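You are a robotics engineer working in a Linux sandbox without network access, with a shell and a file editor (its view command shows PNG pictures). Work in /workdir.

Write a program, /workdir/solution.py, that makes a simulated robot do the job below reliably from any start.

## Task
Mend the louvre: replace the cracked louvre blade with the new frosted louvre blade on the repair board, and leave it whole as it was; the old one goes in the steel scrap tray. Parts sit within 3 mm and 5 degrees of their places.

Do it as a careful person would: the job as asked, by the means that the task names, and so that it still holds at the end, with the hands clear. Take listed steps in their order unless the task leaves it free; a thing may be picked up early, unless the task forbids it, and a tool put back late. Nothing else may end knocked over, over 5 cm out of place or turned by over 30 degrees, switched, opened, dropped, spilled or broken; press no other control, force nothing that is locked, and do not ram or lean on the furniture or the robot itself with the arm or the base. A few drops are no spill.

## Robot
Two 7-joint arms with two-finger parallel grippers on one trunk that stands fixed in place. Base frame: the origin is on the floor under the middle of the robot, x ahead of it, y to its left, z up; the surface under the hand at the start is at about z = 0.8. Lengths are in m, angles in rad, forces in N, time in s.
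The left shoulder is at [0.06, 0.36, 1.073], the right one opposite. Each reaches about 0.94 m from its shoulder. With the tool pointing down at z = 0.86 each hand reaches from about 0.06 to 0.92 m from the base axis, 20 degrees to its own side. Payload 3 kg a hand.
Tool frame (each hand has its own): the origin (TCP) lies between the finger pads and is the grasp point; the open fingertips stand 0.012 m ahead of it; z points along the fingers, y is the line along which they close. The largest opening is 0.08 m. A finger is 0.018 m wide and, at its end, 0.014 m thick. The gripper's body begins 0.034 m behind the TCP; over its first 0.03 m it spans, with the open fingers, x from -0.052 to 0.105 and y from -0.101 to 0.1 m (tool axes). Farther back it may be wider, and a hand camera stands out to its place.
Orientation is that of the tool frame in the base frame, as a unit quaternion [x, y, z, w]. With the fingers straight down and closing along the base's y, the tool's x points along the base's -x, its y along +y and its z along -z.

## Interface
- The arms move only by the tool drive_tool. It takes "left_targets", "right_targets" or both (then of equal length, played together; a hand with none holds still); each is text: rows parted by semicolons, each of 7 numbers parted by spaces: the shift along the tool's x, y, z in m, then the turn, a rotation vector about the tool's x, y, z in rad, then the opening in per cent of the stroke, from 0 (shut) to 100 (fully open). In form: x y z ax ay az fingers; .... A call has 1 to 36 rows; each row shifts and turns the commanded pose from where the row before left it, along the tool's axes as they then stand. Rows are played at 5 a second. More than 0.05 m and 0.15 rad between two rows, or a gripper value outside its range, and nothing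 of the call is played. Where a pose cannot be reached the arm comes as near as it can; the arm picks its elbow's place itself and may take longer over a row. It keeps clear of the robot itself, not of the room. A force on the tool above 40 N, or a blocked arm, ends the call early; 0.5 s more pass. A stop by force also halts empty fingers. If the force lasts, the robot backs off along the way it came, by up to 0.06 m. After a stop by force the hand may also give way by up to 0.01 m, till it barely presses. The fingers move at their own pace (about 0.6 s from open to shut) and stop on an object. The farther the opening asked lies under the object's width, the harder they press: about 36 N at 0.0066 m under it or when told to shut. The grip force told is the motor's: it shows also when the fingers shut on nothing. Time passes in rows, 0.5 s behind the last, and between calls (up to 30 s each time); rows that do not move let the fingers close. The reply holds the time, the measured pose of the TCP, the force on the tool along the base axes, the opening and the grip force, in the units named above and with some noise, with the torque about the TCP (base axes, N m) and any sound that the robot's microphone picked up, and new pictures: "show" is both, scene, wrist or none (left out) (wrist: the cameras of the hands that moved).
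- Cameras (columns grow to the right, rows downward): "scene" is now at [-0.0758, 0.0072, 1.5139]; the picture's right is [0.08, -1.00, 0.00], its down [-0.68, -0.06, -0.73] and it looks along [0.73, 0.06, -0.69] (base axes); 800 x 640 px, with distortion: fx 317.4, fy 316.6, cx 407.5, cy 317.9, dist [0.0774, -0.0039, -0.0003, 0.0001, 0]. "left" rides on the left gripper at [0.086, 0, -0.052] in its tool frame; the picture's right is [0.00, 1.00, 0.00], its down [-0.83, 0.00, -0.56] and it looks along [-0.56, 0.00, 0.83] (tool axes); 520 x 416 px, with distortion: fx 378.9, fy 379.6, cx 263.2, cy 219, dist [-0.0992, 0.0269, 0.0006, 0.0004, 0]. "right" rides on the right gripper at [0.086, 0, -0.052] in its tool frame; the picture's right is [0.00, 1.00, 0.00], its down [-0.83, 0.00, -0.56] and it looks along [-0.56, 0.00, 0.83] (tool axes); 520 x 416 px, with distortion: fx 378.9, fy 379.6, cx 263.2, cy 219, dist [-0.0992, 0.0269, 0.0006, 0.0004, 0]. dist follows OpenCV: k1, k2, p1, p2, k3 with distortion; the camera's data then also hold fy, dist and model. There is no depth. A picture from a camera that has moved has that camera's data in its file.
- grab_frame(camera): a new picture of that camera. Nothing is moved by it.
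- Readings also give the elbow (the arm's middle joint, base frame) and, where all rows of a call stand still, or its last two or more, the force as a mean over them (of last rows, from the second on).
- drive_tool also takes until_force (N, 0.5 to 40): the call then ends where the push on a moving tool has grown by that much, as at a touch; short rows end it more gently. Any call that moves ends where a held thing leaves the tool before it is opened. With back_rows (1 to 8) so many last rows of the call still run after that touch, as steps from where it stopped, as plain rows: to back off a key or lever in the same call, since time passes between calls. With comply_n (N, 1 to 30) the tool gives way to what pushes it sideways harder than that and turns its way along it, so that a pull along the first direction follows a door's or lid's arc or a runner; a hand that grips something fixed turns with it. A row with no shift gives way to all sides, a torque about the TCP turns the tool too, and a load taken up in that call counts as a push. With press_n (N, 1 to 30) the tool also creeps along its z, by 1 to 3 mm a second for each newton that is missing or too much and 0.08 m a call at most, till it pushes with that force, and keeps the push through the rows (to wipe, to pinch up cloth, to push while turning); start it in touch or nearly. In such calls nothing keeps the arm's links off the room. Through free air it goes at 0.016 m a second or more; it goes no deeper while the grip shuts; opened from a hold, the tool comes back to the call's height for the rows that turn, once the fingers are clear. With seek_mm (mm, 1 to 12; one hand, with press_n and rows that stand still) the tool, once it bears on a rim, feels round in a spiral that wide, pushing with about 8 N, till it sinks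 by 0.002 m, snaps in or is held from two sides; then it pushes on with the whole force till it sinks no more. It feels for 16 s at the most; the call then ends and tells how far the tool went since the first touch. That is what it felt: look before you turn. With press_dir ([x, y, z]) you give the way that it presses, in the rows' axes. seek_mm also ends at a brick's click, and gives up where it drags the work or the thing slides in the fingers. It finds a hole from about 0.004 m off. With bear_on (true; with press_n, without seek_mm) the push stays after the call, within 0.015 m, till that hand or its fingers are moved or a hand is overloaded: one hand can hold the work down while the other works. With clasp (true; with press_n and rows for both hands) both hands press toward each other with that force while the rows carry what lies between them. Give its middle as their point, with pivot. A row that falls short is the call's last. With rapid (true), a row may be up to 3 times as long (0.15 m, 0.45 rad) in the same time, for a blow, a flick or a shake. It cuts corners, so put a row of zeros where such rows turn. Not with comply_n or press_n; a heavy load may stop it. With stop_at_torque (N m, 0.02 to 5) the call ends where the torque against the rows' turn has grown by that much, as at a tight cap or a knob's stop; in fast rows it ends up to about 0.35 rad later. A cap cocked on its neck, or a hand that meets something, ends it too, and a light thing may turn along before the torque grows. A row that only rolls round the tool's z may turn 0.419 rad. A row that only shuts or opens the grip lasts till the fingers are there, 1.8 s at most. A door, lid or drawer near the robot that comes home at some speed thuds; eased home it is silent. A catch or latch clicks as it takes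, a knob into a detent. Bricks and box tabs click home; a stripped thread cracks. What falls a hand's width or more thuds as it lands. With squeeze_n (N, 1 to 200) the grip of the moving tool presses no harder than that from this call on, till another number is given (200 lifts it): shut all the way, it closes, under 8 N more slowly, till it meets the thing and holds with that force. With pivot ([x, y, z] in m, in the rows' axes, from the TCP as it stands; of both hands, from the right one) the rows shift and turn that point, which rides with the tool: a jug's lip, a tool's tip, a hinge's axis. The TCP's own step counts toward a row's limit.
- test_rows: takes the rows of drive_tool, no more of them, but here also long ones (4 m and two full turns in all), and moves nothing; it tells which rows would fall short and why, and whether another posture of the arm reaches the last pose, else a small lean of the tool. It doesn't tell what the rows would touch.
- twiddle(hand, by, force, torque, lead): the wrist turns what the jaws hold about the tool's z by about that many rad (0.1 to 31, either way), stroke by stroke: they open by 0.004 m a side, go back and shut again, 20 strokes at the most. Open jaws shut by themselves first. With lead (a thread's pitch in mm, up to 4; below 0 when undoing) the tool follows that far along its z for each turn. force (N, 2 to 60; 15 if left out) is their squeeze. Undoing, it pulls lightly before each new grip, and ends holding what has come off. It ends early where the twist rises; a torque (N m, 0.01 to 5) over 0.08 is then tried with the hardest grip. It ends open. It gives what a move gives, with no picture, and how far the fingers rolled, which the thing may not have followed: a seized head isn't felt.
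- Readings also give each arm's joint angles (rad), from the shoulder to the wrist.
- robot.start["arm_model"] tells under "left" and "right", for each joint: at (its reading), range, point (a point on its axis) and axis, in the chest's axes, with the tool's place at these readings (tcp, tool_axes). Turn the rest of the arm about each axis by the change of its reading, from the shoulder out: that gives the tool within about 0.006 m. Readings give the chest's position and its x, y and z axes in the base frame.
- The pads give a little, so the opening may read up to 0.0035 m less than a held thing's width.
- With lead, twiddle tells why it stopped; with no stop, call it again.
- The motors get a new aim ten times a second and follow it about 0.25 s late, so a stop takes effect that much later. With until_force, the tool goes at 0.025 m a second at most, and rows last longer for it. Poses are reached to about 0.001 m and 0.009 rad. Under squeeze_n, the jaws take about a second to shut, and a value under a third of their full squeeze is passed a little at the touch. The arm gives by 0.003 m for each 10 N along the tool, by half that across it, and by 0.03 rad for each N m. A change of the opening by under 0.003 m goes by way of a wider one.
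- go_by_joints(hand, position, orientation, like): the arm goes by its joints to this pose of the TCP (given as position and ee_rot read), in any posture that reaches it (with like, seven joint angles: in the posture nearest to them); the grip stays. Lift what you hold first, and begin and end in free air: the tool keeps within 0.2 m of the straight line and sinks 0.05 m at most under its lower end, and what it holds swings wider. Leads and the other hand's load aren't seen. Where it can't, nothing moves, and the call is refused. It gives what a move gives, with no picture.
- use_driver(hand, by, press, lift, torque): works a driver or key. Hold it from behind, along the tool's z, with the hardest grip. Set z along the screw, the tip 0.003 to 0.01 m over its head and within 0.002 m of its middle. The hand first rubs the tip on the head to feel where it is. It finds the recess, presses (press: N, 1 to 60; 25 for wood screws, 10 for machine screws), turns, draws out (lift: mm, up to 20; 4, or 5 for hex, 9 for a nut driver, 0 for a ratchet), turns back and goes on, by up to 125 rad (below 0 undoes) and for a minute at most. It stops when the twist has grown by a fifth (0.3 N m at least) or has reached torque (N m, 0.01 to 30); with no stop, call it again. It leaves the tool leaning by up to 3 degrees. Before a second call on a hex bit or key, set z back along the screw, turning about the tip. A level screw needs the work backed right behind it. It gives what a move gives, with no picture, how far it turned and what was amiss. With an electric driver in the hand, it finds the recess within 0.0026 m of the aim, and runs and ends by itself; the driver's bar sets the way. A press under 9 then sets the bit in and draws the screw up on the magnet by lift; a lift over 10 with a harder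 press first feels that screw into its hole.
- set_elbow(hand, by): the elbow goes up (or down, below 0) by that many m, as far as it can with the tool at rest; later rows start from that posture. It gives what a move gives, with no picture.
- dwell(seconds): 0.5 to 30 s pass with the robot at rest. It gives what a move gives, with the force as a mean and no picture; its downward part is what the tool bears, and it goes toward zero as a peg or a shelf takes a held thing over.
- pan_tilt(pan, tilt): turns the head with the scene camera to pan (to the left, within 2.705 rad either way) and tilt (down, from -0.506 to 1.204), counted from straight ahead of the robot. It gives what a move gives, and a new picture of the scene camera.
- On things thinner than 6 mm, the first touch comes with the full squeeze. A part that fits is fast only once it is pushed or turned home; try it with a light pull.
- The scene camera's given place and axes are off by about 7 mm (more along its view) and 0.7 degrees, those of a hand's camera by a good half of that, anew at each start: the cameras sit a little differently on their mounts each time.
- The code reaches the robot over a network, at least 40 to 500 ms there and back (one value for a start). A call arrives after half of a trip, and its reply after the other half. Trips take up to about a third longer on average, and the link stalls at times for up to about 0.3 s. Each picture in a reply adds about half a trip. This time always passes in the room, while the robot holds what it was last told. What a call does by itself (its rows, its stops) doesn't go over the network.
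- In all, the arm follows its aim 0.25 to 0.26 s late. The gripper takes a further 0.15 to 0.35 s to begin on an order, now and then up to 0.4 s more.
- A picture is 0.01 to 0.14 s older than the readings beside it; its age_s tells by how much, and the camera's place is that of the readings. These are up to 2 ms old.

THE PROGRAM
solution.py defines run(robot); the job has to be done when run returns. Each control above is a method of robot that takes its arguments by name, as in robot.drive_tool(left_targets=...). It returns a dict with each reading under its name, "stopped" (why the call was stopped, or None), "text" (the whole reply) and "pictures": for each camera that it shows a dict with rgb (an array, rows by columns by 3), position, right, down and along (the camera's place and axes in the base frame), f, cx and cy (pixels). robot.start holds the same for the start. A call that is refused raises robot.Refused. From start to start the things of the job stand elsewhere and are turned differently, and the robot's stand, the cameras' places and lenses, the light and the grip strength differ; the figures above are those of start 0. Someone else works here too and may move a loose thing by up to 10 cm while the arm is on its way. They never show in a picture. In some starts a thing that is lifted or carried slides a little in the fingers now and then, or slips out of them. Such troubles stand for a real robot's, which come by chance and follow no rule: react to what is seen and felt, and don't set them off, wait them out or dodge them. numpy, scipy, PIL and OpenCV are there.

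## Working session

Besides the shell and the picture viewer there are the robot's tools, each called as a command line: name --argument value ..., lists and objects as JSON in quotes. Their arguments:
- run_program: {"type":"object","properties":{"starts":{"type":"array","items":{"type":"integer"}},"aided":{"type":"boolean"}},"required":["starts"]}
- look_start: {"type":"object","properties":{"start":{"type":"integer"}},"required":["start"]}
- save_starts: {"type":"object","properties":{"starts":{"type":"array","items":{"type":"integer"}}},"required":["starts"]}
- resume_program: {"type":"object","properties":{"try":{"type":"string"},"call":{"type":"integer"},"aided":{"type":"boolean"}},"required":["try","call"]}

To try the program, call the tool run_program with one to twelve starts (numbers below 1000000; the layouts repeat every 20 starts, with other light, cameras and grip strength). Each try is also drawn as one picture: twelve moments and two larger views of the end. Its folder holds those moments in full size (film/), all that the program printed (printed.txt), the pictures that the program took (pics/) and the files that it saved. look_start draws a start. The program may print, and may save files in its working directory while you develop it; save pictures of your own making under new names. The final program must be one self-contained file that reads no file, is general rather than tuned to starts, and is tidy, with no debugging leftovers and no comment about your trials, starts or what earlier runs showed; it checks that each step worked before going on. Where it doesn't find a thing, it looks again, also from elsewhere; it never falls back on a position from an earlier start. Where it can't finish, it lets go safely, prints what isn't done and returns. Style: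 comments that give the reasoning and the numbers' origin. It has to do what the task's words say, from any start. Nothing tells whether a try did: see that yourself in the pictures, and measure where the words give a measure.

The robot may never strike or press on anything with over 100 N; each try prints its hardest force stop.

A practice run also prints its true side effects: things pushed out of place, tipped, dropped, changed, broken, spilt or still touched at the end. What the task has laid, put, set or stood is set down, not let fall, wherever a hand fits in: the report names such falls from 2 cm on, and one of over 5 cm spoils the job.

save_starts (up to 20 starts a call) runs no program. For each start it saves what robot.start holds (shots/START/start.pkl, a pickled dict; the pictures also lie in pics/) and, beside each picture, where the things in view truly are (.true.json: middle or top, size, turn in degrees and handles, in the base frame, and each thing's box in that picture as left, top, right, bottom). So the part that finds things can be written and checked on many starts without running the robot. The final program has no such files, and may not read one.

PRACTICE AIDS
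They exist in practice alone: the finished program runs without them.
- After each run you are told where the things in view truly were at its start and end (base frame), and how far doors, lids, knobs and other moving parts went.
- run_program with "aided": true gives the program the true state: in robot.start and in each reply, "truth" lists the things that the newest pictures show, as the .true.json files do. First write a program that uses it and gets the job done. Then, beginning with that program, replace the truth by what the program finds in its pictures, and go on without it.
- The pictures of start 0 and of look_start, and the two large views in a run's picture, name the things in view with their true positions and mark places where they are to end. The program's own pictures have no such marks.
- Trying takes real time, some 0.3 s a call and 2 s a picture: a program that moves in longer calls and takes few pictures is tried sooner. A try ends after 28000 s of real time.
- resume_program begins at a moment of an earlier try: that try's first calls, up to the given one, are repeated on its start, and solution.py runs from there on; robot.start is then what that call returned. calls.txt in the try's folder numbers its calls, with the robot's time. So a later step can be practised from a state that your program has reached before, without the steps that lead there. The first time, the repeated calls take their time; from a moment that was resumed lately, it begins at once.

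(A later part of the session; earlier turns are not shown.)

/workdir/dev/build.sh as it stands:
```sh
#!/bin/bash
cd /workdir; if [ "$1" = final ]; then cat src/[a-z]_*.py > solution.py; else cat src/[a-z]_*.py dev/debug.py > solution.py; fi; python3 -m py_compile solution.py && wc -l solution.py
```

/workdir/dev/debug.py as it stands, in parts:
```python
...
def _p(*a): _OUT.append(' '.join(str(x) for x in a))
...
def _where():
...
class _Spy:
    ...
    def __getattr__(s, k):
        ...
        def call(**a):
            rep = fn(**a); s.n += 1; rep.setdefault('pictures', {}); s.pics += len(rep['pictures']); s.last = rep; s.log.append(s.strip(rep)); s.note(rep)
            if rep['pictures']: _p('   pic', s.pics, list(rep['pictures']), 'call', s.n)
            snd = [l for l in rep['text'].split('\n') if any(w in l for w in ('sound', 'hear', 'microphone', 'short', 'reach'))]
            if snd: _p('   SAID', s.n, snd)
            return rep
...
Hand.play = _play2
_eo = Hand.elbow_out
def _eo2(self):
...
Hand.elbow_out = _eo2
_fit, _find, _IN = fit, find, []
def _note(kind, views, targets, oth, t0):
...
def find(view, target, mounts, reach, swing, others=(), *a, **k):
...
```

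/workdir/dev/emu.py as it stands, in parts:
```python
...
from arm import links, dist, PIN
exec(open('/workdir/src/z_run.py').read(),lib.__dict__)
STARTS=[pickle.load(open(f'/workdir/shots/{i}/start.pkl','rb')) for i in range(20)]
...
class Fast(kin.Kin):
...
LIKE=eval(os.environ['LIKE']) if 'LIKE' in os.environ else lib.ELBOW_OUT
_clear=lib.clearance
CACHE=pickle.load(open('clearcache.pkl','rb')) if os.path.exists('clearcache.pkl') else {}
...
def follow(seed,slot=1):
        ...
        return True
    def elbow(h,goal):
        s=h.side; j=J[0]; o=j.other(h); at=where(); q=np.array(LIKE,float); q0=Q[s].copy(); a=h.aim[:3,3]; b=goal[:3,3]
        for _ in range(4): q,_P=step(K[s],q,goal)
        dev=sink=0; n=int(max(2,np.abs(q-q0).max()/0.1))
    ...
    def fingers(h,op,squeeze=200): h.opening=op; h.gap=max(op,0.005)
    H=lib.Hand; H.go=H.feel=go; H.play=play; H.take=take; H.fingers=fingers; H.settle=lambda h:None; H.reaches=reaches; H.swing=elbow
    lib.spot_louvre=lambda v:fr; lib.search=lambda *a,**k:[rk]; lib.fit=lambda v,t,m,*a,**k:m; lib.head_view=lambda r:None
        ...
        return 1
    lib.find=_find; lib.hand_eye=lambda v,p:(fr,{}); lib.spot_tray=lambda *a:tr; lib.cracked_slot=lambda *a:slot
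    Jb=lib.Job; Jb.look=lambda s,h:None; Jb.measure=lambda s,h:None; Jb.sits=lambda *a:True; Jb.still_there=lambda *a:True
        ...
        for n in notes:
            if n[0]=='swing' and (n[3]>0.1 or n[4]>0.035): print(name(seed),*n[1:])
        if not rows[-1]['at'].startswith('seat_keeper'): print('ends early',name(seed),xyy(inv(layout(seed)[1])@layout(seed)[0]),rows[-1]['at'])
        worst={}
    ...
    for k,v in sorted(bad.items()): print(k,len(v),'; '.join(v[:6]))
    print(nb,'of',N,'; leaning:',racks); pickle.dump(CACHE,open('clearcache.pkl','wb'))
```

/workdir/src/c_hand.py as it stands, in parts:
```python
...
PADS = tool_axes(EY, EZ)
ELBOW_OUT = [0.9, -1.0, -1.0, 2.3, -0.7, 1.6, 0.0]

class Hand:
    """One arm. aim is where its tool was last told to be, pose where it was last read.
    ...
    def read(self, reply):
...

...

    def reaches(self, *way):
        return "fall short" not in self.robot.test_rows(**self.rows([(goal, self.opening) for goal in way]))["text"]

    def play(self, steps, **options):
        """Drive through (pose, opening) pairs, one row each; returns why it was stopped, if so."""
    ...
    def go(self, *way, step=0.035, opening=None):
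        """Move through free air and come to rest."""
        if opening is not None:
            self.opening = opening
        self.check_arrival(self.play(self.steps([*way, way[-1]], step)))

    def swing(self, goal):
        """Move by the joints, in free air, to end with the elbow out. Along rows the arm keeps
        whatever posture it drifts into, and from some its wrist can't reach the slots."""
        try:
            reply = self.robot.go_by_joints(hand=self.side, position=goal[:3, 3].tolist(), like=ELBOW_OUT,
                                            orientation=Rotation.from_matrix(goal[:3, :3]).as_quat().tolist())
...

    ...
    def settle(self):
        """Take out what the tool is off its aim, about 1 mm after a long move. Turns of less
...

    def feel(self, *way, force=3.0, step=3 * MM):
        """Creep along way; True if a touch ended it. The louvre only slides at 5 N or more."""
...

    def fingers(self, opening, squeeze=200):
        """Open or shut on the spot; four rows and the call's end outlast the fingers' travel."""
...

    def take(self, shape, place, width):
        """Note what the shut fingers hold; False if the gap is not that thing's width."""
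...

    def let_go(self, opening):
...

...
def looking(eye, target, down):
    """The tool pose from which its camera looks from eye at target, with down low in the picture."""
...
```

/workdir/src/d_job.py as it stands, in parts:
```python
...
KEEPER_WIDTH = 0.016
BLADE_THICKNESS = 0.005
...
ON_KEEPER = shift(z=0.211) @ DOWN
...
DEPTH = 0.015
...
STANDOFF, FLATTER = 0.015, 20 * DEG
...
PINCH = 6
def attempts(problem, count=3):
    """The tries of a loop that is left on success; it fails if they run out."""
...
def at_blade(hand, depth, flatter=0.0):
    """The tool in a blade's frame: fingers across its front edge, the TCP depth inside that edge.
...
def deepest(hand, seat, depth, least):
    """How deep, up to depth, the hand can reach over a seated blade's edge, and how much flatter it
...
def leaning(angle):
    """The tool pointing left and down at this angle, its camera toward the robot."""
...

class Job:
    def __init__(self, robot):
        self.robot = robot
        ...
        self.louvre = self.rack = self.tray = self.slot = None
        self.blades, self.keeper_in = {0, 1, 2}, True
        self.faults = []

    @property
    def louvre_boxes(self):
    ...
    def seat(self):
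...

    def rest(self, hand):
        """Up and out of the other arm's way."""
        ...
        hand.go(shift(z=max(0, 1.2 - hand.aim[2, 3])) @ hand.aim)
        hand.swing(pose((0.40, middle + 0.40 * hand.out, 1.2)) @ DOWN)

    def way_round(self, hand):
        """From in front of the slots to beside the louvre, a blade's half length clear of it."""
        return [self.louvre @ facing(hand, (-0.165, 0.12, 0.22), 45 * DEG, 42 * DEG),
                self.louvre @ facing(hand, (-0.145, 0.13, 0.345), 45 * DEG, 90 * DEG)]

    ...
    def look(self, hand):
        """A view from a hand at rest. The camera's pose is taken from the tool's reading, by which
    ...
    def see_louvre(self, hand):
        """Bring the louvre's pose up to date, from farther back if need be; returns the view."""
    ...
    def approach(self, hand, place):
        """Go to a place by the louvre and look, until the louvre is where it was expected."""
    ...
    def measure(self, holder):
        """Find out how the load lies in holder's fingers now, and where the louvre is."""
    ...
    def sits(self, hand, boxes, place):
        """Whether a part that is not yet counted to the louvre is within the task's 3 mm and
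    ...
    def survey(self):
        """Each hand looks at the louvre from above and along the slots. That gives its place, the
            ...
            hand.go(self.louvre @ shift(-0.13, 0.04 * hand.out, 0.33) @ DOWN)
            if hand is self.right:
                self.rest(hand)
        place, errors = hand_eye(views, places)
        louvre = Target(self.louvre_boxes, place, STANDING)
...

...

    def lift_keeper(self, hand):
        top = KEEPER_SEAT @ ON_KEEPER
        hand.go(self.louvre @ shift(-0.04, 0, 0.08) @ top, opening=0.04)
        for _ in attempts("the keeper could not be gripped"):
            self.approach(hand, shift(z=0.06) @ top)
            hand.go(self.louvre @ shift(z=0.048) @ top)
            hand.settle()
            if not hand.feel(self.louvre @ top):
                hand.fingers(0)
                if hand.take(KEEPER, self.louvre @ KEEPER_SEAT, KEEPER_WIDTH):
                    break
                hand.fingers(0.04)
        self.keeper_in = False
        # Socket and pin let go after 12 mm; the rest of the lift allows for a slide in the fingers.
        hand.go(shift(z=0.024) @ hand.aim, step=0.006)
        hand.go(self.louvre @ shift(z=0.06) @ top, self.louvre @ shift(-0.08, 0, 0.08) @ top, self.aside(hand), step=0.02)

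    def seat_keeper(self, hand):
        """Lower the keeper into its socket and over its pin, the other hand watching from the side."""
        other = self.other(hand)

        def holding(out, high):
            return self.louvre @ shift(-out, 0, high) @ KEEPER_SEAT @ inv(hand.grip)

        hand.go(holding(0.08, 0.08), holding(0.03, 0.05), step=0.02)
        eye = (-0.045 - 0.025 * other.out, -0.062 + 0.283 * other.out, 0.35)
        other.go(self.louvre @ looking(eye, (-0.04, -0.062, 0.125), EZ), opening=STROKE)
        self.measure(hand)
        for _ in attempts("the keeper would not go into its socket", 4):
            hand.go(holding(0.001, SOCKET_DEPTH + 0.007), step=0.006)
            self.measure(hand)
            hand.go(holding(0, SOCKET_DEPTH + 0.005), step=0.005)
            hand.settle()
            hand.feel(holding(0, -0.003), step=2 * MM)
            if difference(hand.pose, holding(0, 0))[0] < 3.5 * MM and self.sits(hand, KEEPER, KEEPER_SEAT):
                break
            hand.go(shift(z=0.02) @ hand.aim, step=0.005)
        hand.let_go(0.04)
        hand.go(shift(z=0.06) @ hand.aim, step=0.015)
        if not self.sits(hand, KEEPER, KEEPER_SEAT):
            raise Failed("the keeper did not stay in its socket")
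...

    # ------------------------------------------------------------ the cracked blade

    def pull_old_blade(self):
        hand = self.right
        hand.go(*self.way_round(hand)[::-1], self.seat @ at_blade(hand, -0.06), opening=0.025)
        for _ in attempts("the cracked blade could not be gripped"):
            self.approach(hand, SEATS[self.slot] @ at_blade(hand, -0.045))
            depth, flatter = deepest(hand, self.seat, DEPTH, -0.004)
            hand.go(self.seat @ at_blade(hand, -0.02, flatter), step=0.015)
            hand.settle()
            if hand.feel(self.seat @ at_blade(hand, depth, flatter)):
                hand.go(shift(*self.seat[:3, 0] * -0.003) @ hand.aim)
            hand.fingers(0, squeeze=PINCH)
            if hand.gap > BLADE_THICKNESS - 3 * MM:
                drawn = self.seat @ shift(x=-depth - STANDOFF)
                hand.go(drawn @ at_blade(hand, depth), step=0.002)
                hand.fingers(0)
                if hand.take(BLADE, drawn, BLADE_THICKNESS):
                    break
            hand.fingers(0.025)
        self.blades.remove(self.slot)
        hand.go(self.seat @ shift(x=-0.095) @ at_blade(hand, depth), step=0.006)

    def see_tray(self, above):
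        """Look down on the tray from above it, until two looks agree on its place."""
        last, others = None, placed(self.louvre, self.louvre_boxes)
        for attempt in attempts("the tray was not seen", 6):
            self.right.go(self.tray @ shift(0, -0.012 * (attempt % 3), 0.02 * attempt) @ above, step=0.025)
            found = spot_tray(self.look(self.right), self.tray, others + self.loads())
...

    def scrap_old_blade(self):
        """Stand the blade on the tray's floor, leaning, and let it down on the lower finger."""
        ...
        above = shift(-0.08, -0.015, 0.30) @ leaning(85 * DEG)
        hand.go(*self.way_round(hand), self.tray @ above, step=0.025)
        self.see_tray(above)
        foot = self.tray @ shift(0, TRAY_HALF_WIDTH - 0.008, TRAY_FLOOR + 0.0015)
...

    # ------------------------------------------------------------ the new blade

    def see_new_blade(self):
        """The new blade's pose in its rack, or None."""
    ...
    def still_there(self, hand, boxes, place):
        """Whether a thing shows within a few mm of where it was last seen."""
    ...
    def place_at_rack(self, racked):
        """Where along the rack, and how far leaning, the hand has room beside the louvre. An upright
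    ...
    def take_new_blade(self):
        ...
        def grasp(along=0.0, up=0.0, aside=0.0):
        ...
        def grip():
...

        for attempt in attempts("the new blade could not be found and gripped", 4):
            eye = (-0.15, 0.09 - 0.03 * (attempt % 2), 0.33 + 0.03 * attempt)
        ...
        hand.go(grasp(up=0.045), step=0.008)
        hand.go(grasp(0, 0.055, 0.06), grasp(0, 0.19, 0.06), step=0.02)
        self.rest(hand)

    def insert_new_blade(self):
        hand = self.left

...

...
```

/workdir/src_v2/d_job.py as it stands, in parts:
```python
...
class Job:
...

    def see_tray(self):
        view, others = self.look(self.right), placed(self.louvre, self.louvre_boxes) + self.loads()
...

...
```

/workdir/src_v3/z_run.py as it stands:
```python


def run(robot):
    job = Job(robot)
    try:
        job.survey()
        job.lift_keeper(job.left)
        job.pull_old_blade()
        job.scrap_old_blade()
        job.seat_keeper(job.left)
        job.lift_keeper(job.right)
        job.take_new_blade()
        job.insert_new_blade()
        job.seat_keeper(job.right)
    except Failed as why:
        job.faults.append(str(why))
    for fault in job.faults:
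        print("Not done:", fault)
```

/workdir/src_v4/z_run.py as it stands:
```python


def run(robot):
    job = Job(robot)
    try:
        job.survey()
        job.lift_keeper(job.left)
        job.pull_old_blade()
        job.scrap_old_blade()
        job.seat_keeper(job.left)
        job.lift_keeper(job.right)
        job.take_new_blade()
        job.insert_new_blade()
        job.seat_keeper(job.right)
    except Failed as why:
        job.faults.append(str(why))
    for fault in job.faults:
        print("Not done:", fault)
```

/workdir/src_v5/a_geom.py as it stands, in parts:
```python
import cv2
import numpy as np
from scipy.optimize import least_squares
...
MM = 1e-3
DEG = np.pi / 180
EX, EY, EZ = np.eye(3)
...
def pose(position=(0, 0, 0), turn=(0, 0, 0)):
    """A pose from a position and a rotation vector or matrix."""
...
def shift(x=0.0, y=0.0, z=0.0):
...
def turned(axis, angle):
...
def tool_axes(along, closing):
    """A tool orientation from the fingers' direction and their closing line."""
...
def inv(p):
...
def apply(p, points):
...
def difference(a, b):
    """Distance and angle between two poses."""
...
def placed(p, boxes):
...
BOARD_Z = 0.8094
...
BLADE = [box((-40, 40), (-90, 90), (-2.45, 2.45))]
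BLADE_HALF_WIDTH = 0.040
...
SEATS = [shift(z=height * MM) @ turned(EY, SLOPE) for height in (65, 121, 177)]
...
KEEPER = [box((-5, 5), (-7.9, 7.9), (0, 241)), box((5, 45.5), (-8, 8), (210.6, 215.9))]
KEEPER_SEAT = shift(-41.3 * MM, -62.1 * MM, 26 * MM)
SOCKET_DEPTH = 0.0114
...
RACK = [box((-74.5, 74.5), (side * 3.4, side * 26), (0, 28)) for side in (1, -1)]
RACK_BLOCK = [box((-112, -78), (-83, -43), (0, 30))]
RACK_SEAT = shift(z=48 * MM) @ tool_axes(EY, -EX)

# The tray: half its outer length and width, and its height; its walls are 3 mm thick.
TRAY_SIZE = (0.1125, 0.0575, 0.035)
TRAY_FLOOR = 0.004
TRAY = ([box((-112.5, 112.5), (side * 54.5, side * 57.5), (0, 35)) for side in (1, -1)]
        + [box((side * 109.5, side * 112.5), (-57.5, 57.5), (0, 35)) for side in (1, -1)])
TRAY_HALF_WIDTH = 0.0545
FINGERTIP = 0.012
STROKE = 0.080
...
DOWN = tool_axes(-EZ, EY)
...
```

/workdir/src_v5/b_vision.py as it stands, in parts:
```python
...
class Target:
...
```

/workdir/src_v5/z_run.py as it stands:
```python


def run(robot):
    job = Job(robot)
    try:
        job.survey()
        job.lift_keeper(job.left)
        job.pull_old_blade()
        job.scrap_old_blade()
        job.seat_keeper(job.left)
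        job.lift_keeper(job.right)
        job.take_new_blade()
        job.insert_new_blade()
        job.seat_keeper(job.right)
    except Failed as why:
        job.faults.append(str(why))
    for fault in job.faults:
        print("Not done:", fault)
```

```bash
cd /workdir && python3 - <<'E'
p='src/c_hand.py'; s=open(p).read()
s=s.replace("ELBOW_OUT = [0.9, -1.0, -1.0, 2.3, -0.7, 1.6, 0.0]","ELBOW_UP = [0.0, -0.7, 0.0, 2.4, 0.0, 1.5, 0.0]\nELBOW_OUT = [0.9, -1.0, -1.0, 2.3, -0.7, 1.6, 0.0]")
s=s.replace("def swing(self, goal):","def swing(self, goal, posture):").replace("like=ELBOW_OUT,","like=posture,")
open(p,'w').write(s)
p='src/d_job.py'; s=open(p).read()
s=s.replace("def rest(self, hand):","def rest(self, hand, posture=ELBOW_UP):").replace("1.2)) @ DOWN)\n\n    def way_round","1.2)) @ DOWN, posture)\n\n    def way_round")
s=s.replace("""            if hand is self.right:
                self.rest(hand)
""","""            if hand is self.right:
                self.rest(hand, ELBOW_OUT)
""")
s=s.replace("""        hand.go(*self.way_round(hand), self.tray @ above, step=0.025)
""","""        hand.go(*self.way_round(hand), step=0.025)
        self.rest(hand)
""")
s=s.replace("""grasp(0, 0.19, 0.06), step=0.02)
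        self.rest(hand)""","""grasp(0, 0.19, 0.06), step=0.02)
        self.rest(hand, ELBOW_OUT)""")
open(p,'w').write(s)
p='dev/emu.py'; s=open(p).read()
s=s.replace("def elbow(h,goal):","def elbow(h,goal,like):").replace("q=np.array(LIKE,float); q0","q=np.array(LIKE if like is lib.ELBOW_OUT else UP,float); q0")
s=s.replace("_clear=lib.clearance","UP=eval(os.environ['UP']) if 'UP' in os.environ else lib.ELBOW_UP\n_clear=lib.clearance").replace("n[3]>0.1 or","n[3]>0.14 or").replace("'; leaning:',racks","''")
open(p,'w').write(s)
E
cd dev; export OMP_NUM_THREADS=1; (python3 emu.py 100 2>&1 | cut -c1-220 > /tmp/e1.txt) & (UP="[-0.2,-0.7,0.2,2.4,0.1,1.5,0]" python3 emu.py 100 2>&1 | cut -c1-220 > /tmp/e2.txt); wait; tail -25 /tmp/e1.txt; echo; tail -25 /tmp/e2.txt
```

```text
22[502,-23,20] seat_keeper:943/rest:764 left 0.07 0.038 [-0.1, 0.4, 1.2, 1.5, -0.4, 1.5, 1.4]
38[445,15,19] seat_keeper:943/rest:764 left 0.131 0.11 [-0.6, 0.4, 1.7, 1.7, -0.4, 1.5, 1.5]
54[396,-61,9] seat_keeper:943/rest:764 left 0.094 0.063 [-0.3, 0.3, 1.5, 1.7, -0.3, 1.4, 1.4]
61[489,27,28] seat_keeper:943/rest:764 left 0.079 0.043 [-0.4, 0.2, 1.3, 1.6, -0.2, 1.4, 1.4]
0 of 100 

12[500,39,-13] survey:877/rest:764 right 0.156 0.151 [-0.9, 0.5, 2.1, 2.0, -0.5, 1.5, 1.5]
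13[381,-118,-15] seat_keeper:943/rest:764 left 0.083 0.051 [-0.1, 0.3, 1.4, 1.6, -0.3, 1.5, 1.0]
24[426,-11,19] seat_keeper:943/rest:764 left 0.103 0.069 [-0.6, 0.2, 1.6, 1.7, -0.2, 1.4, 1.3]
36[436,-38,0] seat_keeper:943/rest:764 left 0.083 0.042 [-0.4, 0.1, 1.4, 1.7, -0.1, 1.4, 1.0]
38[445,15,19] seat_keeper:943/rest:764 left 0.114 0.082 [-1.0, 0.1, 1.9, 1.8, -0.1, 1.4, 1.3]
43[453,19,17] seat_keeper:943/rest:764 left 0.113 0.083 [-0.8, 0.2, 1.8, 1.8, -0.2, 1.4, 1.3]
44[479,-58,-10] seat_keeper:943/rest:764 left 0.074 0.041 [-0.2, 0.3, 1.3, 1.6, -0.3, 1.5, 0.9]
54[396,-61,9] seat_keeper:943/rest:764 left 0.083 0.039 [-0.9, -0.2, 1.8, 1.7, 0.2, 1.4, 1.1]
64[508,61,22] seat_keeper:943/rest:764 left 0.081 0.036 [-0.6, 0.1, 1.4, 1.7, -0.1, 1.4, 1.2]
65[416,-78,-15] seat_keeper:943/rest:764 left 0.078 0.038 [-0.8, -0.1, 1.7, 1.7, 0.1, 1.4, 0.7]
67[511,24,-12] survey:877/rest:764 right 0.16 0.155 [-1.0, 0.5, 2.1, 2.0, -0.5, 1.5, 1.5]
83[484,-28,17] seat_keeper:943/rest:764 left 0.076 0.039 [-0.2, 0.4, 1.2, 1.5, -0.3, 1.5, 1.4]
103[488,-74,-6] seat_keeper:943/rest:764 left 0.067 0.036 [-0.1, 0.4, 1.2, 1.5, -0.4, 1.5, 1.1]
106[483,71,-9] survey:877/rest:764 right 0.147 0.142 [-0.9, 0.5, 2.1, 1.9, -0.4, 1.5, 1.5]
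113[399,-67,1] seat_keeper:943/rest:764 left 0.088 0.051 [-0.3, 0.2, 1.4, 1.7, -0.2, 1.4, 1.2]
0 of 100 
```

```bash
cd /workdir/dev; export OMP_NUM_THREADS=1; (UP="[0.15,-0.7,-0.1,2.4,-0.1,1.5,0]" python3 emu.py 140 2>&1 | cut -c1-220 > /tmp/e1.txt) & (UP="[0.3,-0.7,-0.25,2.4,-0.15,1.5,0]" python3 emu.py 140 2>&1 | cut -c1-220 > /tmp/e2.txt); wait; tail -25 /tmp/e1.txt; echo; tail -25 /tmp/e2.txt
```

```text
37[374,38,27] seat_keeper:943/rest:764 left 0.181 0.165 [-0.8, 0.6, 2.1, 1.9, -0.5, 1.5, 1.8]
('left', 'insert_new_blade:1105', 4) 1 157[394,-2,-28] 0.056
('left', 'seat_keeper:943/rest:763', 4) 1 136[576,-105,20] 0.012
2 of 140 

('left', 'insert_new_blade:1105', 4) 1 157[394,-2,-28] 0.056
('left', 'seat_keeper:943/rest:763', 4) 1 136[576,-105,20] 0.007
2 of 140 
```

```bash
cd /workdir && python3 - <<'E'
p='src/c_hand.py'; s=open(p).read()
s=s.replace('''ELBOW_UP = [0.0, -0.7, 0.0, 2.4, 0.0, 1.5, 0.0]
ELBOW_OUT = [0.9, -1.0, -1.0, 2.3, -0.7, 1.6, 0.0]''','''# Along rows an arm keeps whatever posture it drifts into, so each stage sets out from a known one
# (joint angles, the same for either arm). By the arm's model, the elbow has to be out for the wrist
# to bend back toward the slots, and up for work from above, or the shoulder turns over on the way.
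ELBOW_UP = [0.3, -0.7, -0.25, 2.4, -0.15, 1.5, 0.0]
ELBOW_OUT = [0.9, -1.0, -1.0, 2.3, -0.7, 1.6, 0.0]''')
s=s.replace('''        """Move by the joints, in free air, to end with the elbow out. Along rows the arm keeps
        whatever posture it drifts into, and from some its wrist can't reach the slots."""
''','''        """Move through free air by the joints, to end near that posture; along rows if it can't."""
''')
s=s.replace('''        """Move through free air and come to rest."""
        if opening is not None:
''','''        """Move through free air and come to rest; empty fingers take the opening on the way."""
        if opening is not None and not self.load:
''')
s=s.replace('''    def reaches(self, *way):
''','''    def reaches(self, *way):
        """Whether the arm, from its present posture, can follow the tool through these poses."""
''')
s=s.replace('''    def fingers(self, opening''','''    def lower_into(self, goal, depth, hops):
        """Lower the load into a hole that deep, the tool ending at goal; True if it is past the rim.
        The joints stick and jump by about the 1 mm that the parts have of play, so it takes several
        hops, numbered along a sunflower spiral that reaches 1.4 mm from goal at the 16th."""
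        for hop in hops:
            line = shift(*0.35 * MM * np.sqrt(hop) * np.array([np.cos(2.4 * hop), np.sin(2.4 * hop)])) @ goal
            self.go(shift(z=depth + 0.005) @ line, step=0.005)
            self.settle()
            self.feel(shift(z=-0.003) @ line, step=2 * MM)
            height = self.pose[2, 3] - goal[2, 3]
            # The arm gives by up to 3 mm on the rim. Lower than that, a stop is only a rub on a side.
            if height < depth - 0.0035:
                if height > 0.0015:
                    self.feel(shift(z=-height - 0.003) @ self.aim, force=6, step=2 * MM)
                return True
            self.go(shift(z=0.005) @ self.aim)
        return False

    def fingers(self, opening''')
open(p,'w').write(s)

p='src/d_job.py'; s=open(p).read()
def cut(a,b): return s[s.index(a):s.index(b)]
s=s.replace('''        self.blades, self.keeper_in = {0, 1, 2}, True
        self.faults = []
''','''        self.blades, self.keeper_in = {0, 1, 2}, True
        self.scrapped = self.mended = False
        self.on_racked_blade = None
''')
s=s.replace(cut("    def rest(self","    def way_round"),'''    def rest(self, hand, posture=ELBOW_UP):
        """Up and out of the other arm's way. From 1.17 m, a blade that hangs 65 mm under the TCP clears
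        the frame even if the tool sinks on the way by the 50 mm that a move by the joints may."""
        middle = 0.0 if self.louvre is None else self.louvre[1, 3]
        hand.go(shift(z=max(0, 1.17 - hand.aim[2, 3])) @ hand.aim)
        hand.swing(pose((0.40, middle + 0.40 * hand.out, 1.2)) @ DOWN, posture)

''')
s=s.replace('''        """From in front of the slots to beside the louvre, a blade's half length clear of it."""
''','''        """From in front of the slots to pointing down, a blade's half length clear of the louvre.
        The tool turns outward on the way, so that the wrist never has to pass through straight."""
''')
s=s.replace(cut("    def lift_keeper(self","    # ------------------------------------------------------------ the cracked blade"),'''    def lift_keeper(self, hand):
        top = KEEPER_SEAT @ ON_KEEPER
        for attempt in attempts("the keeper could not be gripped and lifted", 5):
            hand.go(self.louvre @ shift(-0.04, 0, 0.08) @ top, opening=0.04)
            self.approach(hand, shift(z=0.06) @ top)
            hand.go(self.louvre @ shift(z=0.048 + 0.012 * bool(attempt)) @ top)
            hand.settle()
            # A keeper that has slipped may stand on the socket's rim; the gripper's body meets it there.
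            raised = SOCKET_DEPTH * hand.feel(self.louvre @ top)
            grasp = self.louvre @ shift(z=raised) @ top
            if difference(hand.pose, grasp)[0] < 0.008:
                if raised:
                    hand.go(grasp)
                hand.fingers(0)
                if hand.take(KEEPER, grasp @ inv(ON_KEEPER), KEEPER_WIDTH):
                    self.keeper_in = False
                    with suppress(Slipped):
                        # Socket and pin let go after 12 mm; the rest allows for a slide in the fingers.
                        hand.go(shift(z=0.024) @ hand.aim, step=0.006)
                        hand.go(self.louvre @ shift(z=0.06) @ top, self.louvre @ shift(-0.08, 0, 0.08) @ top,
                                self.aside(hand), step=0.02)
                        return
            hand.fingers(0.04)
            hand.go(shift(z=0.05) @ hand.aim, step=0.015)

    def seat_keeper(self, hand):
        """Lower the keeper into its socket and over its pin, the other hand watching from the side."""
        other = self.other(hand)

        def holding(out=0.0, high=0.0):
            return self.louvre @ shift(-out, 0, high) @ KEEPER_SEAT @ inv(hand.grip)

        hand.go(self.aside(hand), step=0.02)
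        self.see_louvre(hand)
        hand.go(holding(0.08, 0.08), holding(0.03, 0.05), step=0.02)
        eye = (-0.045 - 0.025 * other.out, -0.062 + 0.283 * other.out, 0.35)
        other.go(self.louvre @ looking(eye, (-0.04, -0.062, 0.125), EZ), opening=STROKE)
        self.measure(hand)
        for attempt in attempts("the keeper would not go into its socket", 6):
            hand.go(holding(0.001, SOCKET_DEPTH + 0.007), step=0.006)
            self.measure(hand)
            if hand.lower_into(holding(), SOCKET_DEPTH, range(3 * attempt, 3 * attempt + 3)):
                if self.sits(hand, KEEPER, KEEPER_SEAT):
                    break
                hand.go(shift(z=0.02) @ hand.aim, step=0.005)
        hand.let_go(0.04)
        hand.go(shift(z=0.06) @ hand.aim, step=0.015)
        self.keeper_in = self.sits(hand, KEEPER, KEEPER_SEAT)
        self.rest(other)
        self.rest(hand)

    def refit_keeper(self, hand):
        """Seat the keeper, and take it up anew if it slips or doesn't stay."""
        for attempt in attempts("the keeper did not stay in its socket"):
            if attempt:
                self.rest(self.other(hand))
                self.lift_keeper(hand)
            with suppress(Slipped):
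                self.seat_keeper(hand)
            if self.keeper_in:
                return

''')
s=s.replace(cut("    def pull_old_blade(self","    def see_tray"),'''    def pull_old_blade(self):
        hand = self.right
        self.see_louvre(self.left)
        hand.go(*self.way_round(hand)[::-1], self.seat @ at_blade(hand, -0.06), opening=0.025)
        for _ in attempts("the cracked blade could not be gripped and drawn out", 4):
            self.approach(hand, SEATS[self.slot] @ at_blade(hand, -0.045))
            depth, flatter = deepest(hand, self.seat, DEPTH, -0.004)
            hand.go(self.seat @ at_blade(hand, -0.02, flatter), step=0.015)
            hand.settle()
            if hand.feel(self.seat @ at_blade(hand, depth, flatter)):
                hand.go(shift(*self.seat[:3, 0] * -0.003) @ hand.aim)
            hand.fingers(0, squeeze=PINCH)
            if hand.gap > BLADE_THICKNESS - 3 * MM:
                drawn = self.seat @ shift(x=-depth - STANDOFF)
                hand.go(drawn @ at_blade(hand, depth), step=0.002)
                hand.fingers(0)
                if hand.take(BLADE, drawn, BLADE_THICKNESS):
                    # A blade that slips while still in its rails runs back home, and is taken again.
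                    with suppress(Slipped):
                        hand.go(self.seat @ shift(x=-0.095) @ at_blade(hand, depth), step=0.006)
                        break
            hand.fingers(0.025)
        self.blades.remove(self.slot)

''')
s=s.replace(cut("    def scrap_old_blade(self","    # ------------------------------------------------------------ the new blade"),'''    def lay_in_tray(self):
        """Stand the blade on the tray's floor, leaning, and let it down on the lower finger."""
        hand = self.right
        foot = self.tray @ shift(0, TRAY_HALF_WIDTH - 0.008, TRAY_FLOOR + 0.0015)
        # The last 40 mm run along the blade's plane, so its foot lands there however far it has slid.
        touch = foot @ leaning(57 * DEG) @ shift(z=DEPTH - 2 * BLADE_HALF_WIDTH)
        hand.go(shift(z=0.08) @ touch @ shift(z=-0.04), touch @ shift(z=-0.04), step=0.02)
        hand.feel(touch @ shift(z=0.006), force=3.5)
        hand.let_go(0.011)
        steps = []
        for share in np.linspace(0, 1, 14):
            tilt, gap = (54 - 32 * share) * DEG, min(0.028, 0.011 + 0.04 * share)
            edge = shift(0, -0.08 * np.cos(tilt), 0.08 * np.sin(tilt))
            steps.append((foot @ edge @ leaning((57 + 10 * share) * DEG) @ shift(y=gap / 2 - 0.002), gap))
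        hand.play(hand.steps([steps[0][0]], 0.005) + steps)
        hand.go(hand.aim @ shift(z=-0.02), step=0.005)

    def scrap_old_blade(self):
        hand = self.right
        # If the blade slips out on the way, the look below tells whether it is in the tray all the same.
        with suppress(Slipped):
            hand.go(*self.way_round(hand), step=0.025)
            self.rest(hand)
            self.see_tray()
            self.lay_in_tray()
        hand.go(shift(z=max(0, BOARD_Z + 0.18 - hand.aim[2, 3])) @ hand.aim)
        lying = self.tray @ shift(0, 0.008, TRAY_FLOOR + BLADE_THICKNESS / 2) @ turned(EZ, 90 * DEG)
        for aside in (0, -0.03, 0.02):
            hand.go(self.tray @ shift(y=aside) @ OVER_TRAY, opening=STROKE)
            self.scrapped = find(self.look(hand), Target(BLADE, lying, STANDING), self.mounts, (0.025, 0.03, 0),
                                 10 * DEG, placed(self.tray, TRAY)) > 0.5
            if self.scrapped:
                break
        self.rest(hand)

''')
s=s.replace("    def see_tray(self, above):","    def see_tray(self):").replace("0.02 * attempt) @ above, step=0.025)","0.02 * attempt) @ OVER_TRAY, step=0.025)")
s=s.replace('''class Job:
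''','''OVER_TRAY = shift(-0.08, -0.015, 0.30) @ leaning(85 * DEG)


class Job:
''')
s=s.replace(cut('''        for attempt in attempts("the new blade could not be found''',"    def insert_new_blade"),'''        for attempt in attempts("the new blade could not be found and taken", 5):
            eye = (-0.15, 0.09 - 0.03 * (attempt % 2), 0.33 + 0.02 * attempt)
            hand.go(self.rack @ looking(eye, (0, 0, 0.04), EX), opening=STROKE)
            racked = self.see_new_blade()
            if racked is None:
                continue
            x, lean = self.place_at_rack(racked)
            way_in = [grasp(0, 0.19, 0.06), grasp(0, 0.05, 0.06), grasp(0, 0.045)]
            hand.go(*way_in, opening=0.025, step=0.025)
            if self.still_there(hand, RACK + RACK_BLOCK + placed(racked, BLADE), self.rack) and grip():
                self.way_to_rack, self.racked_at = way_in, hand.pose
                # The rack lets go after 20 mm; the rest of the lift allows for a slide in the fingers.
                # A blade that slips out may drop back into it, and is then looked for again.
                with suppress(Slipped):
                    hand.go(grasp(up=0.045), step=0.008)
                    hand.go(*way_in[::-1], step=0.02)
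                    break
            hand.fingers(0.025)
            hand.go(*way_in[::-1], step=0.025)

''')
s=s.replace("        self.on_racked_blade = None\n","        self.way_to_rack = self.racked_at = None\n")
s=s[:s.index("    def insert_new_blade")]+'''    def start_blade(self, hand):
        """Lead the blade between its rails, until the hand is as near the louvre as it can be in line."""
        other = self.other(hand)

        def holding(out, high=0.0):
            return self.seat @ shift(-out, 0, high) @ inv(hand.grip)

        self.see_louvre(other)
        # The wrist, 0.21 m behind the TCP, is off toward the other hand if the blade was taken leaning.
        wrist = apply(inv(hand.grip), (0, 0, -0.21))
        other.go(self.aside(other, max(0, wrist[1] * other.out)), step=0.02)
        way = [place @ inv(hand.grip @ at_blade(hand, DEPTH)) for place in self.way_round(hand)[::-1]]
        hand.go(*way, holding(0.11), holding(0.10, 1.5 * MM), step=0.025)
        self.measure(hand)
        for _ in attempts("the blade would not go into its slot", 8):
            hand.go(holding(0.076, 1.5 * MM), step=0.006)
            self.measure(hand)
            hand.go(holding(0.074, 1.5 * MM), step=0.005)
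            hand.settle()
            # A hand that is askew on the blade leads with a corner of its body, 27 mm to the side.
            tool = inv(hand.grip)
            last = STANDOFF + tool[0, 3] + BLADE_HALF_WIDTH + 0.027 * abs(tool[1, 2])
            # It passes high over the lower rails' ends, then sinks to the middle between the rails.
            # If it slips out in there, it runs home by itself.
            with suppress(Slipped):
                hand.feel(holding(0.056, 1.5 * MM), holding(0.053, 0.6 * MM), holding(last, 0.6 * MM), force=4)
            if not hand.load or (inv(self.seat) @ hand.held)[0, 3] > -last - 0.008:
                return
            hand.go(shift(*self.seat[:3, 0] * -0.02) @ hand.aim, step=0.005)

    def insert_blade(self, hand):
        self.rest(hand, ELBOW_OUT)
        self.start_blade(hand)
        # A blade that is let go runs down its rails by itself, so it is led as near home as may be.
        along, aside, _ = inv(hand.grip)[:3, 3]
        line = self.seat @ shift(y=aside)
        depth, flatter = deepest(hand, line, min(along + BLADE_HALF_WIDTH - 0.002, DEPTH), -STANDOFF)
        if hand.load:
            hand.load = []
            hand.fingers(0, squeeze=PINCH)
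            hand.go(line @ at_blade(hand, depth, flatter), step=0.002)
        hand.let_go(0.025)
        for attempt in attempts("the blade is not seen at home in its slot"):
            if attempt:
                hand.fingers(0)
                hand.feel(self.seat @ at_blade(hand, 0.002 - FINGERTIP, FLATTER / 4), step=1.5 * MM)
            hand.go(line @ at_blade(hand, -0.02, flatter), self.seat @ at_blade(hand, -0.05), step=0.01)
            if self.sits(hand, BLADE, SEATS[self.slot]):
                break
        self.blades.add(self.slot)
        self.mended = hand is self.left
        hand.go(*self.way_round(hand))
        self.rest(hand)

    # ------------------------------------------------------------ giving up

    def withdraw(self, hand):
        """Back along the fingers, which is the way out at the slots, keeper, rack and tray alike."""
        if hand.aim[2, 3] < 1.17:
            hand.go(hand.aim @ shift(z=-0.08), step=0.01)
        self.rest(hand)

    def put_back(self, hand):
        """Return the load to where it was taken from."""
        self.withdraw(hand)
        if hand.load is KEEPER:
            self.seat_keeper(hand)
        elif hand is self.right:
            self.insert_blade(hand)
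        else:
            hand.go(*self.way_to_rack, step=0.025)
            hand.lower_into(self.racked_at, RACK_DEPTH, range(16))

    def give_up(self):
        """Empty the hands, the keeper last, and take them away. What won't go back is lowered where
        it is until something carries it."""
        for hand in sorted((self.left, self.right), key=lambda h: h.load is KEEPER):
            with suppress(Failed, self.robot.Refused):
                if hand.load:
                    self.put_back(hand)
            with suppress(Failed, self.robot.Refused):
                if hand.load and hand.feel(shift(z=BOARD_Z - hand.aim[2, 3]) @ hand.aim, step=0.005):
                    hand.let_go(0.03)
                self.withdraw(hand)
'''
open(p,'w').write(s)
p='src/a_geom.py'; s=open(p).read()
s=s.replace("import cv2\n","from contextlib import suppress\n\nimport cv2\n",1)
s=s.replace("RACK_SEAT = shift(z=48 * MM) @ tool_axes(EY, -EX)\n","RACK_SEAT = shift(z=48 * MM) @ tool_axes(EY, -EX)\nRACK_DEPTH = 0.020\n")
open(p,'w').write(s)
open('src/z_run.py','w').write('''

def run(robot):
    job = Job(robot)
    try:
        job.survey()
        job.lift_keeper(job.left)
        job.pull_old_blade()
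        job.scrap_old_blade()
        job.refit_keeper(job.left)
        job.lift_keeper(job.right)
        job.take_new_blade()
        job.insert_blade(job.left)
        job.refit_keeper(job.right)
    except (Failed, robot.Refused) as why:
        print("Stopped:", why)
        job.give_up()
    for done, what in ((job.scrapped, "the cracked blade lying in the scrap tray"),
                       (job.mended, "the new blade in the louvre"), (job.keeper_in, "the keeper in its place")):
        if not done:
            print("Not done:", what)
''')
p='dev/debug.py'; s=open(p).read()
s=s.replace(s[s.index("_eo = Hand.elbow_out"):s.index("_fit, _find, _IN")],"""_sw = Hand.swing
def _sw2(self, goal, posture):
    s = self.side; q0 = self.robot.lastq.get(s); t0 = self.robot.clock
    _sw(self, goal, posture); rep = self.robot.last
    _p(f"#{self.robot.n} t{rep['clock']} {_where()} {s[0]} JOINTS {np.round(q0,1)} -> {np.round(rep[s+'_joint angles'],1)} in {rep['clock']-t0:.1f}s", rep['stopped'] or '')
Hand.swing = _sw2
""")
s=s.replace("            rep = fn(**a); s.n += 1;","            try: rep = fn(**a)\n            except s.Refused as e: _p('   SAID refused', k, _where(), str(e)[:200]); raise\n            s.n += 1;")
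s=s.replace("if snd: _p(","if snd and 'every row is in reach' not in snd: _p(")
open(p,'w').write(s)
p='dev/emu.py'; s=open(p).read()
s=s.replace("H.go=H.feel=go;","H.go=H.feel=go; H.lower_into=lambda h,g,d,hops:go(h,shift(z=d+0.005)@g,g) or True;").replace("startswith('seat_keeper')","startswith('refit_keeper')")
s=s.replace("lib.spot_tray=lambda *a:tr;","lib.spot_tray=lambda *a:tr; lib.Job.see_louvre=lambda *a:None;")
open(p,'w').write(s)
E
dev/build.sh; cd dev; export OMP_NUM_THREADS=1; python3 emu.py 40 2>&1 | tail
```

```text
1339 solution.py
0 of 40 
```

```bash
cd /workdir && python3 - <<'E'
p='src/d_job.py'; s=open(p).read()
def rep(a,b):
    global s
    assert s.count(a)==1,(a,s.count(a)); s=s.replace(a,b)
rep("shift(z=0.048 + 0.012 * bool(attempt))","shift(z=0.048)")
rep('''for attempt in attempts("the keeper could not be gripped and lifted", 5)''','''for _ in attempts("the keeper could not be gripped and lifted", 4)''')
rep("if difference(hand.pose, grasp)[0] < 0.008:","if difference(hand.pose, grasp)[0] < 0.01:")
rep('''        hand.go(hand.aim @ shift(z=-0.02), step=0.005)

''','''        hand.go(hand.aim @ shift(z=-0.02), step=0.005)
        hand.go(shift(z=0.12) @ hand.aim)

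''')
rep('''        # If the blade slips out on the way, the look below tells whether it is in the tray all the same.
        with suppress(Slipped):
''','''        try:
''')
rep('''        hand.go(shift(z=max(0, BOARD_Z + 0.18 - hand.aim[2, 3])) @ hand.aim)
''','''        except Slipped as why:
            # It may have landed in the tray all the same, and the louvre is to be mended in any case.
            print("Trouble:", why)
            self.withdraw(hand)
''')
rep("        self.mended = hand is self.left\n","        self.mended = hand is self.left  # the right hand only ever holds the cracked blade\n")
open(p,'w').write(s)
E
dev/build.sh
```

```text
1342 solution.py
```

run_program --starts '[40,127,134,137,135,130,126,133,122,139]' --aided true

```text
start 40: the simulator could not run this start; take another

start 127: the simulator could not run this start; take another

start 134: the simulator could not run this start; take another

start 137: the simulator could not run this start; take another

start 135: the simulator could not run this start; take another

start 130: the simulator could not run this start; take another

start 126: the simulator could not run this start; take another

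start 133: the simulator could not run this start; take another

start 122: the simulator could not run this start; take another

start 139: the simulator could not run this start; take another
```

```bash
cd /workdir; ls -d runs/02[1-9]* ; ls runs/022_start40 2>/dev/null; df -h /workdir /tmp | cat; free -m; du -sh runs; ps aux --sort=-%mem | head -5 | cut -c1-150; python3 -c "import solution; print('imports fine')"
```

```text
runs/021_start40
runs/021_start59
Filesystem      Size  Used Avail Use% Mounted on
/dev/vda        252G  2.3G   79G   3% /
/dev/vda        252G  2.3G   79G   3% /
               total        used        free      shared  buff/cache   available
Mem:            3987         333        3585          13         290        3653
Swap:              0           0           0
704M	runs
USER       PID %CPU %MEM    VSZ   RSS TTY      STAT START   TIME COMMAND
root         1  0.4  0.3  69388 14332 ?        S<Ll 17:33   1:16 /process_api --firecracker-init --addr 0.0.0.0:2024 --max-ws-buffer-size 32768 --bloc
agent      447  0.0  0.1   6048  5076 ?        Ss   17:33   0:01 bash /dev/fd/3
agent     6366  0.0  0.1   7112  4220 ?        R    22:14   0:00 ps aux --sort=-%mem
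imports fine
```

run_program --starts '[40]' --aided true

```text
start 40: the program ran to its end; ended at 160 s after 80 calls; force stops 0; side effects: vent cracked was dropped, not set down; picture: runs/023_start40/film.png
truly, at the start (base frame, m): louvre frame middle [0.575, 0.14, 0.933], turned -97.0 degrees; frosted louvre blade middle [0.575, 0.14, 0.874], turned -97.0 degrees; frosted louvre blade middle [0.541, 0.33, 0.857], turned -1.0 degrees; frosted louvre blade middle [0.575, 0.14, 0.986], turned -97.0 degrees; red keeper bar middle [0.546, 0.081, 0.956], turned -97.0 degrees; cracked louvre blade middle [0.575, 0.14, 0.93], turned -97.0 degrees; steel scrap tray top [0.533, -0.09, 0.813], turned -91.0 degrees; top square of the stack middle [0.775, 0.366, 0.973], turned -89.0 degrees; stacked glass square middle [0.777, 0.365, 0.968], turned -90.0 degrees; stacked glass square middle [0.774, 0.367, 0.963], turned -90.0 degrees; steel scrap tray middle [0.533, -0.09, 0.826], turned -91.0 degrees; stacked glass square middle [0.774, 0.366, 0.958], turned -90.0 degrees; stacked glass square middle [0.774, 0.364, 0.953], turned -89.0 degrees; stacked glass square middle [0.774, 0.365, 0.948], turned -89.0 degrees; stacked glass square middle [0.774, 0.366, 0.943], turned -89.0 degrees; stacked glass square middle [0.772, 0.365, 0.938], turned -89.0 degrees
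truly, at the end (base frame, m): louvre frame middle [0.575, 0.14, 0.933], turned -97.0 degrees; frosted louvre blade middle [0.575, 0.14, 0.874], turned -97.0 degrees; frosted louvre blade middle [0.541, 0.33, 0.857], turned -1.0 degrees; frosted louvre blade middle [0.575, 0.14, 0.986], turned -97.0 degrees; red keeper bar middle [0.546, 0.081, 0.956], turned -98.0 degrees; cracked louvre blade middle [0.415, -0.189, 0.807], turned 175.0 degrees; steel scrap tray top [0.533, -0.089, 0.813], turned -91.0 degrees; first square of the single glass strip middle [0.402, -0.297, 0.802], turned -91.0 degrees; second square of the single glass strip middle [0.511, -0.299, 0.802], turned -91.0 degrees; steel scrap tray middle [0.533, -0.089, 0.826], turned -91.0 degrees; single glass square middle [0.408, -0.467, 0.802], turned -83.0 degrees
Stopped: the right hand did not get where it was sent (stopped in row 16 (right hand): the held thing left the tool; the commanded pose is now the measured one)
Not done: the cracked blade lying in the scrap tray
Not done: the new blade in the louvre
```

```bash
cd /workdir && grep -n -E "pull_old|scrap_old|give_up|FAILED|SAID|TRUTH" runs/023_start40/dbg.txt | cut -c1-270 | head -34; python3 dev/show.py 23/40 2>&1 | tail -1
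```

```text
1:   TRUTH louvre frame [575. 140. -97.]
2:   TRUTH steel scrap tray [533. -90. -91.]
4:   TRUTH repair board [537. 115. -91.]
37:   fit pull_old_blade:996/see_louvre:837 ['l6'] 21 at [574.87 140.03 809.34] -7.32 moved [ 0.2  0.2 -0.1 -0.8 -0.2  1. ] sup [0.73] 0.2s
38:#33 t84.0 pull_old_blade:997 r rows 24 at [493.7 149.1 985.9] err [ 1.3  1.4  1.3 -0.8  5.5  0.2] F [-0.1, 0.1, -0.1] gap 0.0245 q [ 1.3  0.4 -0.4  1.9 -1.2  0.8  0.5] 
39:#34 t85.1 pull_old_blade:999/approach:845 r rows 2 at [506.1 147.9 978.1] err [ 0.9  0.6  0.9 -0.8  1.7 -1. ] F [0.5, -1.3, 0.6] gap 0.0245 q [ 1.3  0.4 -0.4  1.9 -1.2  0.8  0.5] 
41:   fit pull_old_blade:999/approach:846 ['r7'] 21 at [575.17 140.   809.14] -7.62 moved [ 0.3  0.  -0.3 -1.1 -0.1 -5.2] sup [0.76] 0.1s
42:#38 t88.3 pull_old_blade:1001 r rows 4 at [527.5 146.1 964.6] err [ 0.3 -0.1  1.1 -1.6  2.2  0.9] F [0.2, 0.4, 0.9] gap 0.0245 q [ 1.4  0.6 -0.5  1.9 -1.5  0.9  0.8] 
43:#39 t89.4 pull_old_blade:1002 r rows 2 at [525.9 146.8 964.7] err [-0.2  0.3 -0.5 -1.6  2.2  0.9] F [-0.5, 0.1, 0.3] gap 0.0245 q [ 1.4  0.6 -0.5  1.9 -1.5  0.9  0.8] 
44:#40 t92.5 pull_old_blade:1003 r rows 12 at [553.5 142.8 943. ] err [ 0.1  2.  -0.9 -1.6  2.2  0.9] F [-0.2, 0.0, -0.5] gap 0.0245 q [ 1.4  0.6 -0.5  1.8 -1.5  0.9  0.8] 
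45:#41 t96.3 pull_old_blade:1005 r rows 4 at [553.7 142.8 943.7] err [ 0.1  1.3 -0.9 -3.6  4.2  1. ] F [1.0, -1.1, 2.6] gap 0.0109 q [ 1.4  0.6 -0.5  1.8 -1.5  0.9  0.8] 
46:#42 t100.0 pull_old_blade:1008 r rows 17 at [532.3 145.6 959. ] err [ 0.1  1.4  3.2 44.  -3.6 -0.3] F [0.8, 0.8, 0.0] gap 0.0051 q [ 1.3  0.5 -0.4  1.9 -1.3  0.7  0.5] stopped in row 16 (right hand): the held thing left the tool; the commanded pose is now the measure
47:   FAILED pull_old_blade:1008 ('the right hand did not get where it was sent (stopped in row 16 (right hand): the held thing left the tool; the commanded pose is now the measured one)',)
48:#43 t102.6 give_up:1241/withdraw:1217 r rows 9 at [ 464.5  154.3 1002.7] err [ 0.1 -0.2 -1.1  5.  -1.4  1. ] F [1.1, -0.5, -0.1] gap 0.0051 q [ 1.4  0.3 -0.3  2.  -1.2  0.9  0.5] 
49:#44 t104.5 give_up:1241/withdraw:1218 r rows 6 at [ 464.5  153.3 1170.8] err [ 1.1 -0.3 -1.1  7.5 -1.6  1.1] F [-0.3, 0.9, -1.8] gap 0.0051 q [ 1.4  0.1 -0.3  1.9 -1.1  1.   0.2] 
50:#45 t107.1 give_up:1241/withdraw:1218 r JOINTS [ 1.4  0.1 -0.3  1.9 -1.1  1.   0.2] -> [ 0.3 -0.6 -0.   2.3 -0.   1.4  0.3] in 2.6s 
51:#46 t108.2 give_up:1237/put_back:1222 l rows 2 at [ 476.5  364.1 1180.1] err [-3.6  1.4 -0.7  2.5  1.4  0.4] F [-0.4, 0.4, 0.4] gap 0.0155 q [ 0.3 -0.5 -0.3  2.2 -0.1  1.4 -0.5] 
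52:#47 t110.2 give_up:1237/put_back:1222 l JOINTS [ 0.3 -0.5 -0.3  2.2 -0.1  1.4 -0.5] -> [ 0.2 -0.6 -0.5  2.3 -0.3  1.5 -0.2] in 2.0s 
53:#48 t113.8 give_up:1237/put_back:1224 l rows 11 at [ 476.4  365.9 1178.7] err [-1.6  1.6  0.7  0.6  1.9 -0.1] F [-0.5, -0.2, -1.3] gap 0.0155 q [ 0.4 -0.5 -0.4  2.2 -0.2  1.4 -0.4] 
55:   fit give_up:1237/put_back:1224 ['l8'] 21 at [574.97 140.   809.33] -7.35 moved [-0.2 -0.  -0.1 -0.6 -0.2  4.6] sup [0.66] 0.2s
56:#51 t119.7 give_up:1237/put_back:1224 l rows 18 at [ 502.1   88.4 1095.4] err [-1.8  1.6  0.7 -1.9  2.   3.7] F [-0.1, 0.5, -0.3] gap 0.0155 q [ 0.5 -0.1  0.   2.1  0.   1.1  0.4] 
57:   SAID 52 ['heard: thud']
58:#52 t122.9 give_up:1237/put_back:1224 r rows 13 at [ 518.2 -101.1 1135. ] err [-0.9 -1.5  0.8  0.9  1.1 -2.1] F [0.2, 0.9, 0.4] gap 0.0799 q [ 0.7 -0.2 -0.3  2.2  0.3  1.  -1.2] 
60:   fit give_up:1237/put_back:1224 ['r9'] 21 at [575.65 140.6  809.27] -7.45 moved [ 0.6  0.7 -0.1  0.2 -1.  -1.6] sup [0.77] 0.2s
62:   find20 give_up:1237/put_back:1224 ['r9'] 2 at [ 502.41   88.5  1095.66] -7.5 moved [ 0.5 -0.2  0.1 -0.3 -1.2 -3.2] sup [0.94] 1.4s
63:   fit give_up:1237/put_back:1224 ['l10', 'r9'] 21 at [575.27 140.13 809.08] -7.35 moved [-0.3 -0.5 -0.3  0.1 -1.1  1.7] sup [0.7, 0.75] 0.4s
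64:   fit give_up:1237/put_back:1224 ['l10', 'r9'] 2 at [ 502.41   88.69 1095.55] -7.5 moved [-0.   0.1  0.3 -3.7 -1.2  0.4] sup [0.68, 0.94] 0.4s
65:#57 t130.3 give_up:1237/put_back:1224 l rows 9 at [ 529.    85.1 1063.6] err [-0.4  1.9  0.5  1.9  0.3  2.6] F [0.6, 0.5, -0.5] gap 0.0155 q [ 0.5 -0.   0.   2.1  0.   1.1  0.4] 
67:   fit give_up:1237/put_back:1224 ['r11'] 21 at [575.8  140.84 809.06] -7.48 moved [ 0.4  0.8 -0.  -0.1 -0.4 -2.2] sup [0.75] 0.1s
69:   find20 give_up:1237/put_back:1224 ['r11'] 2 at [ 529.     84.97 1063.73] -7.47 moved [ 0.1  0.1  0.1 -0.1 -1.7 -0.7] sup [0.89] 1.1s
70:   fit give_up:1237/put_back:1224 ['l12', 'r11'] 21 at [575.13 140.08 809.17] -7.34 moved [-0.6 -0.8 -0.2  0.1 -0.6  2.4] sup [0.65, 0.73] 0.5s
71:   fit give_up:1237/put_back:1224 ['l12', 'r11'] 2 at [ 529.03   85.12 1063.64] -7.46 moved [ 0.   0.1  0.2 -2.7 -2.   1.5] sup [0.96, 0.89] 0.5s
72:#62 t135.9 give_up:1237/put_back:1224 l rows 2 at [ 529.3   83.5 1061.5] err [0.  0.4 0.9 1.  0.6 2. ] F [0.5, 0.2, -0.8] gap 0.0155 q [0.5 0.  0.  2.1 0.  1.1 0.4] 
73:#63 t137.0 give_up:1237/put_back:1224 l rows 2 at [ 529.3   83.4 1062.6] err [-0.   0.3 -0.2  1.   0.6  2. ] F [-0.3, 0.1, 0.7] gap 0.0155 q [0.5 0.  0.  2.1 0.  1.1 0.4] 
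```

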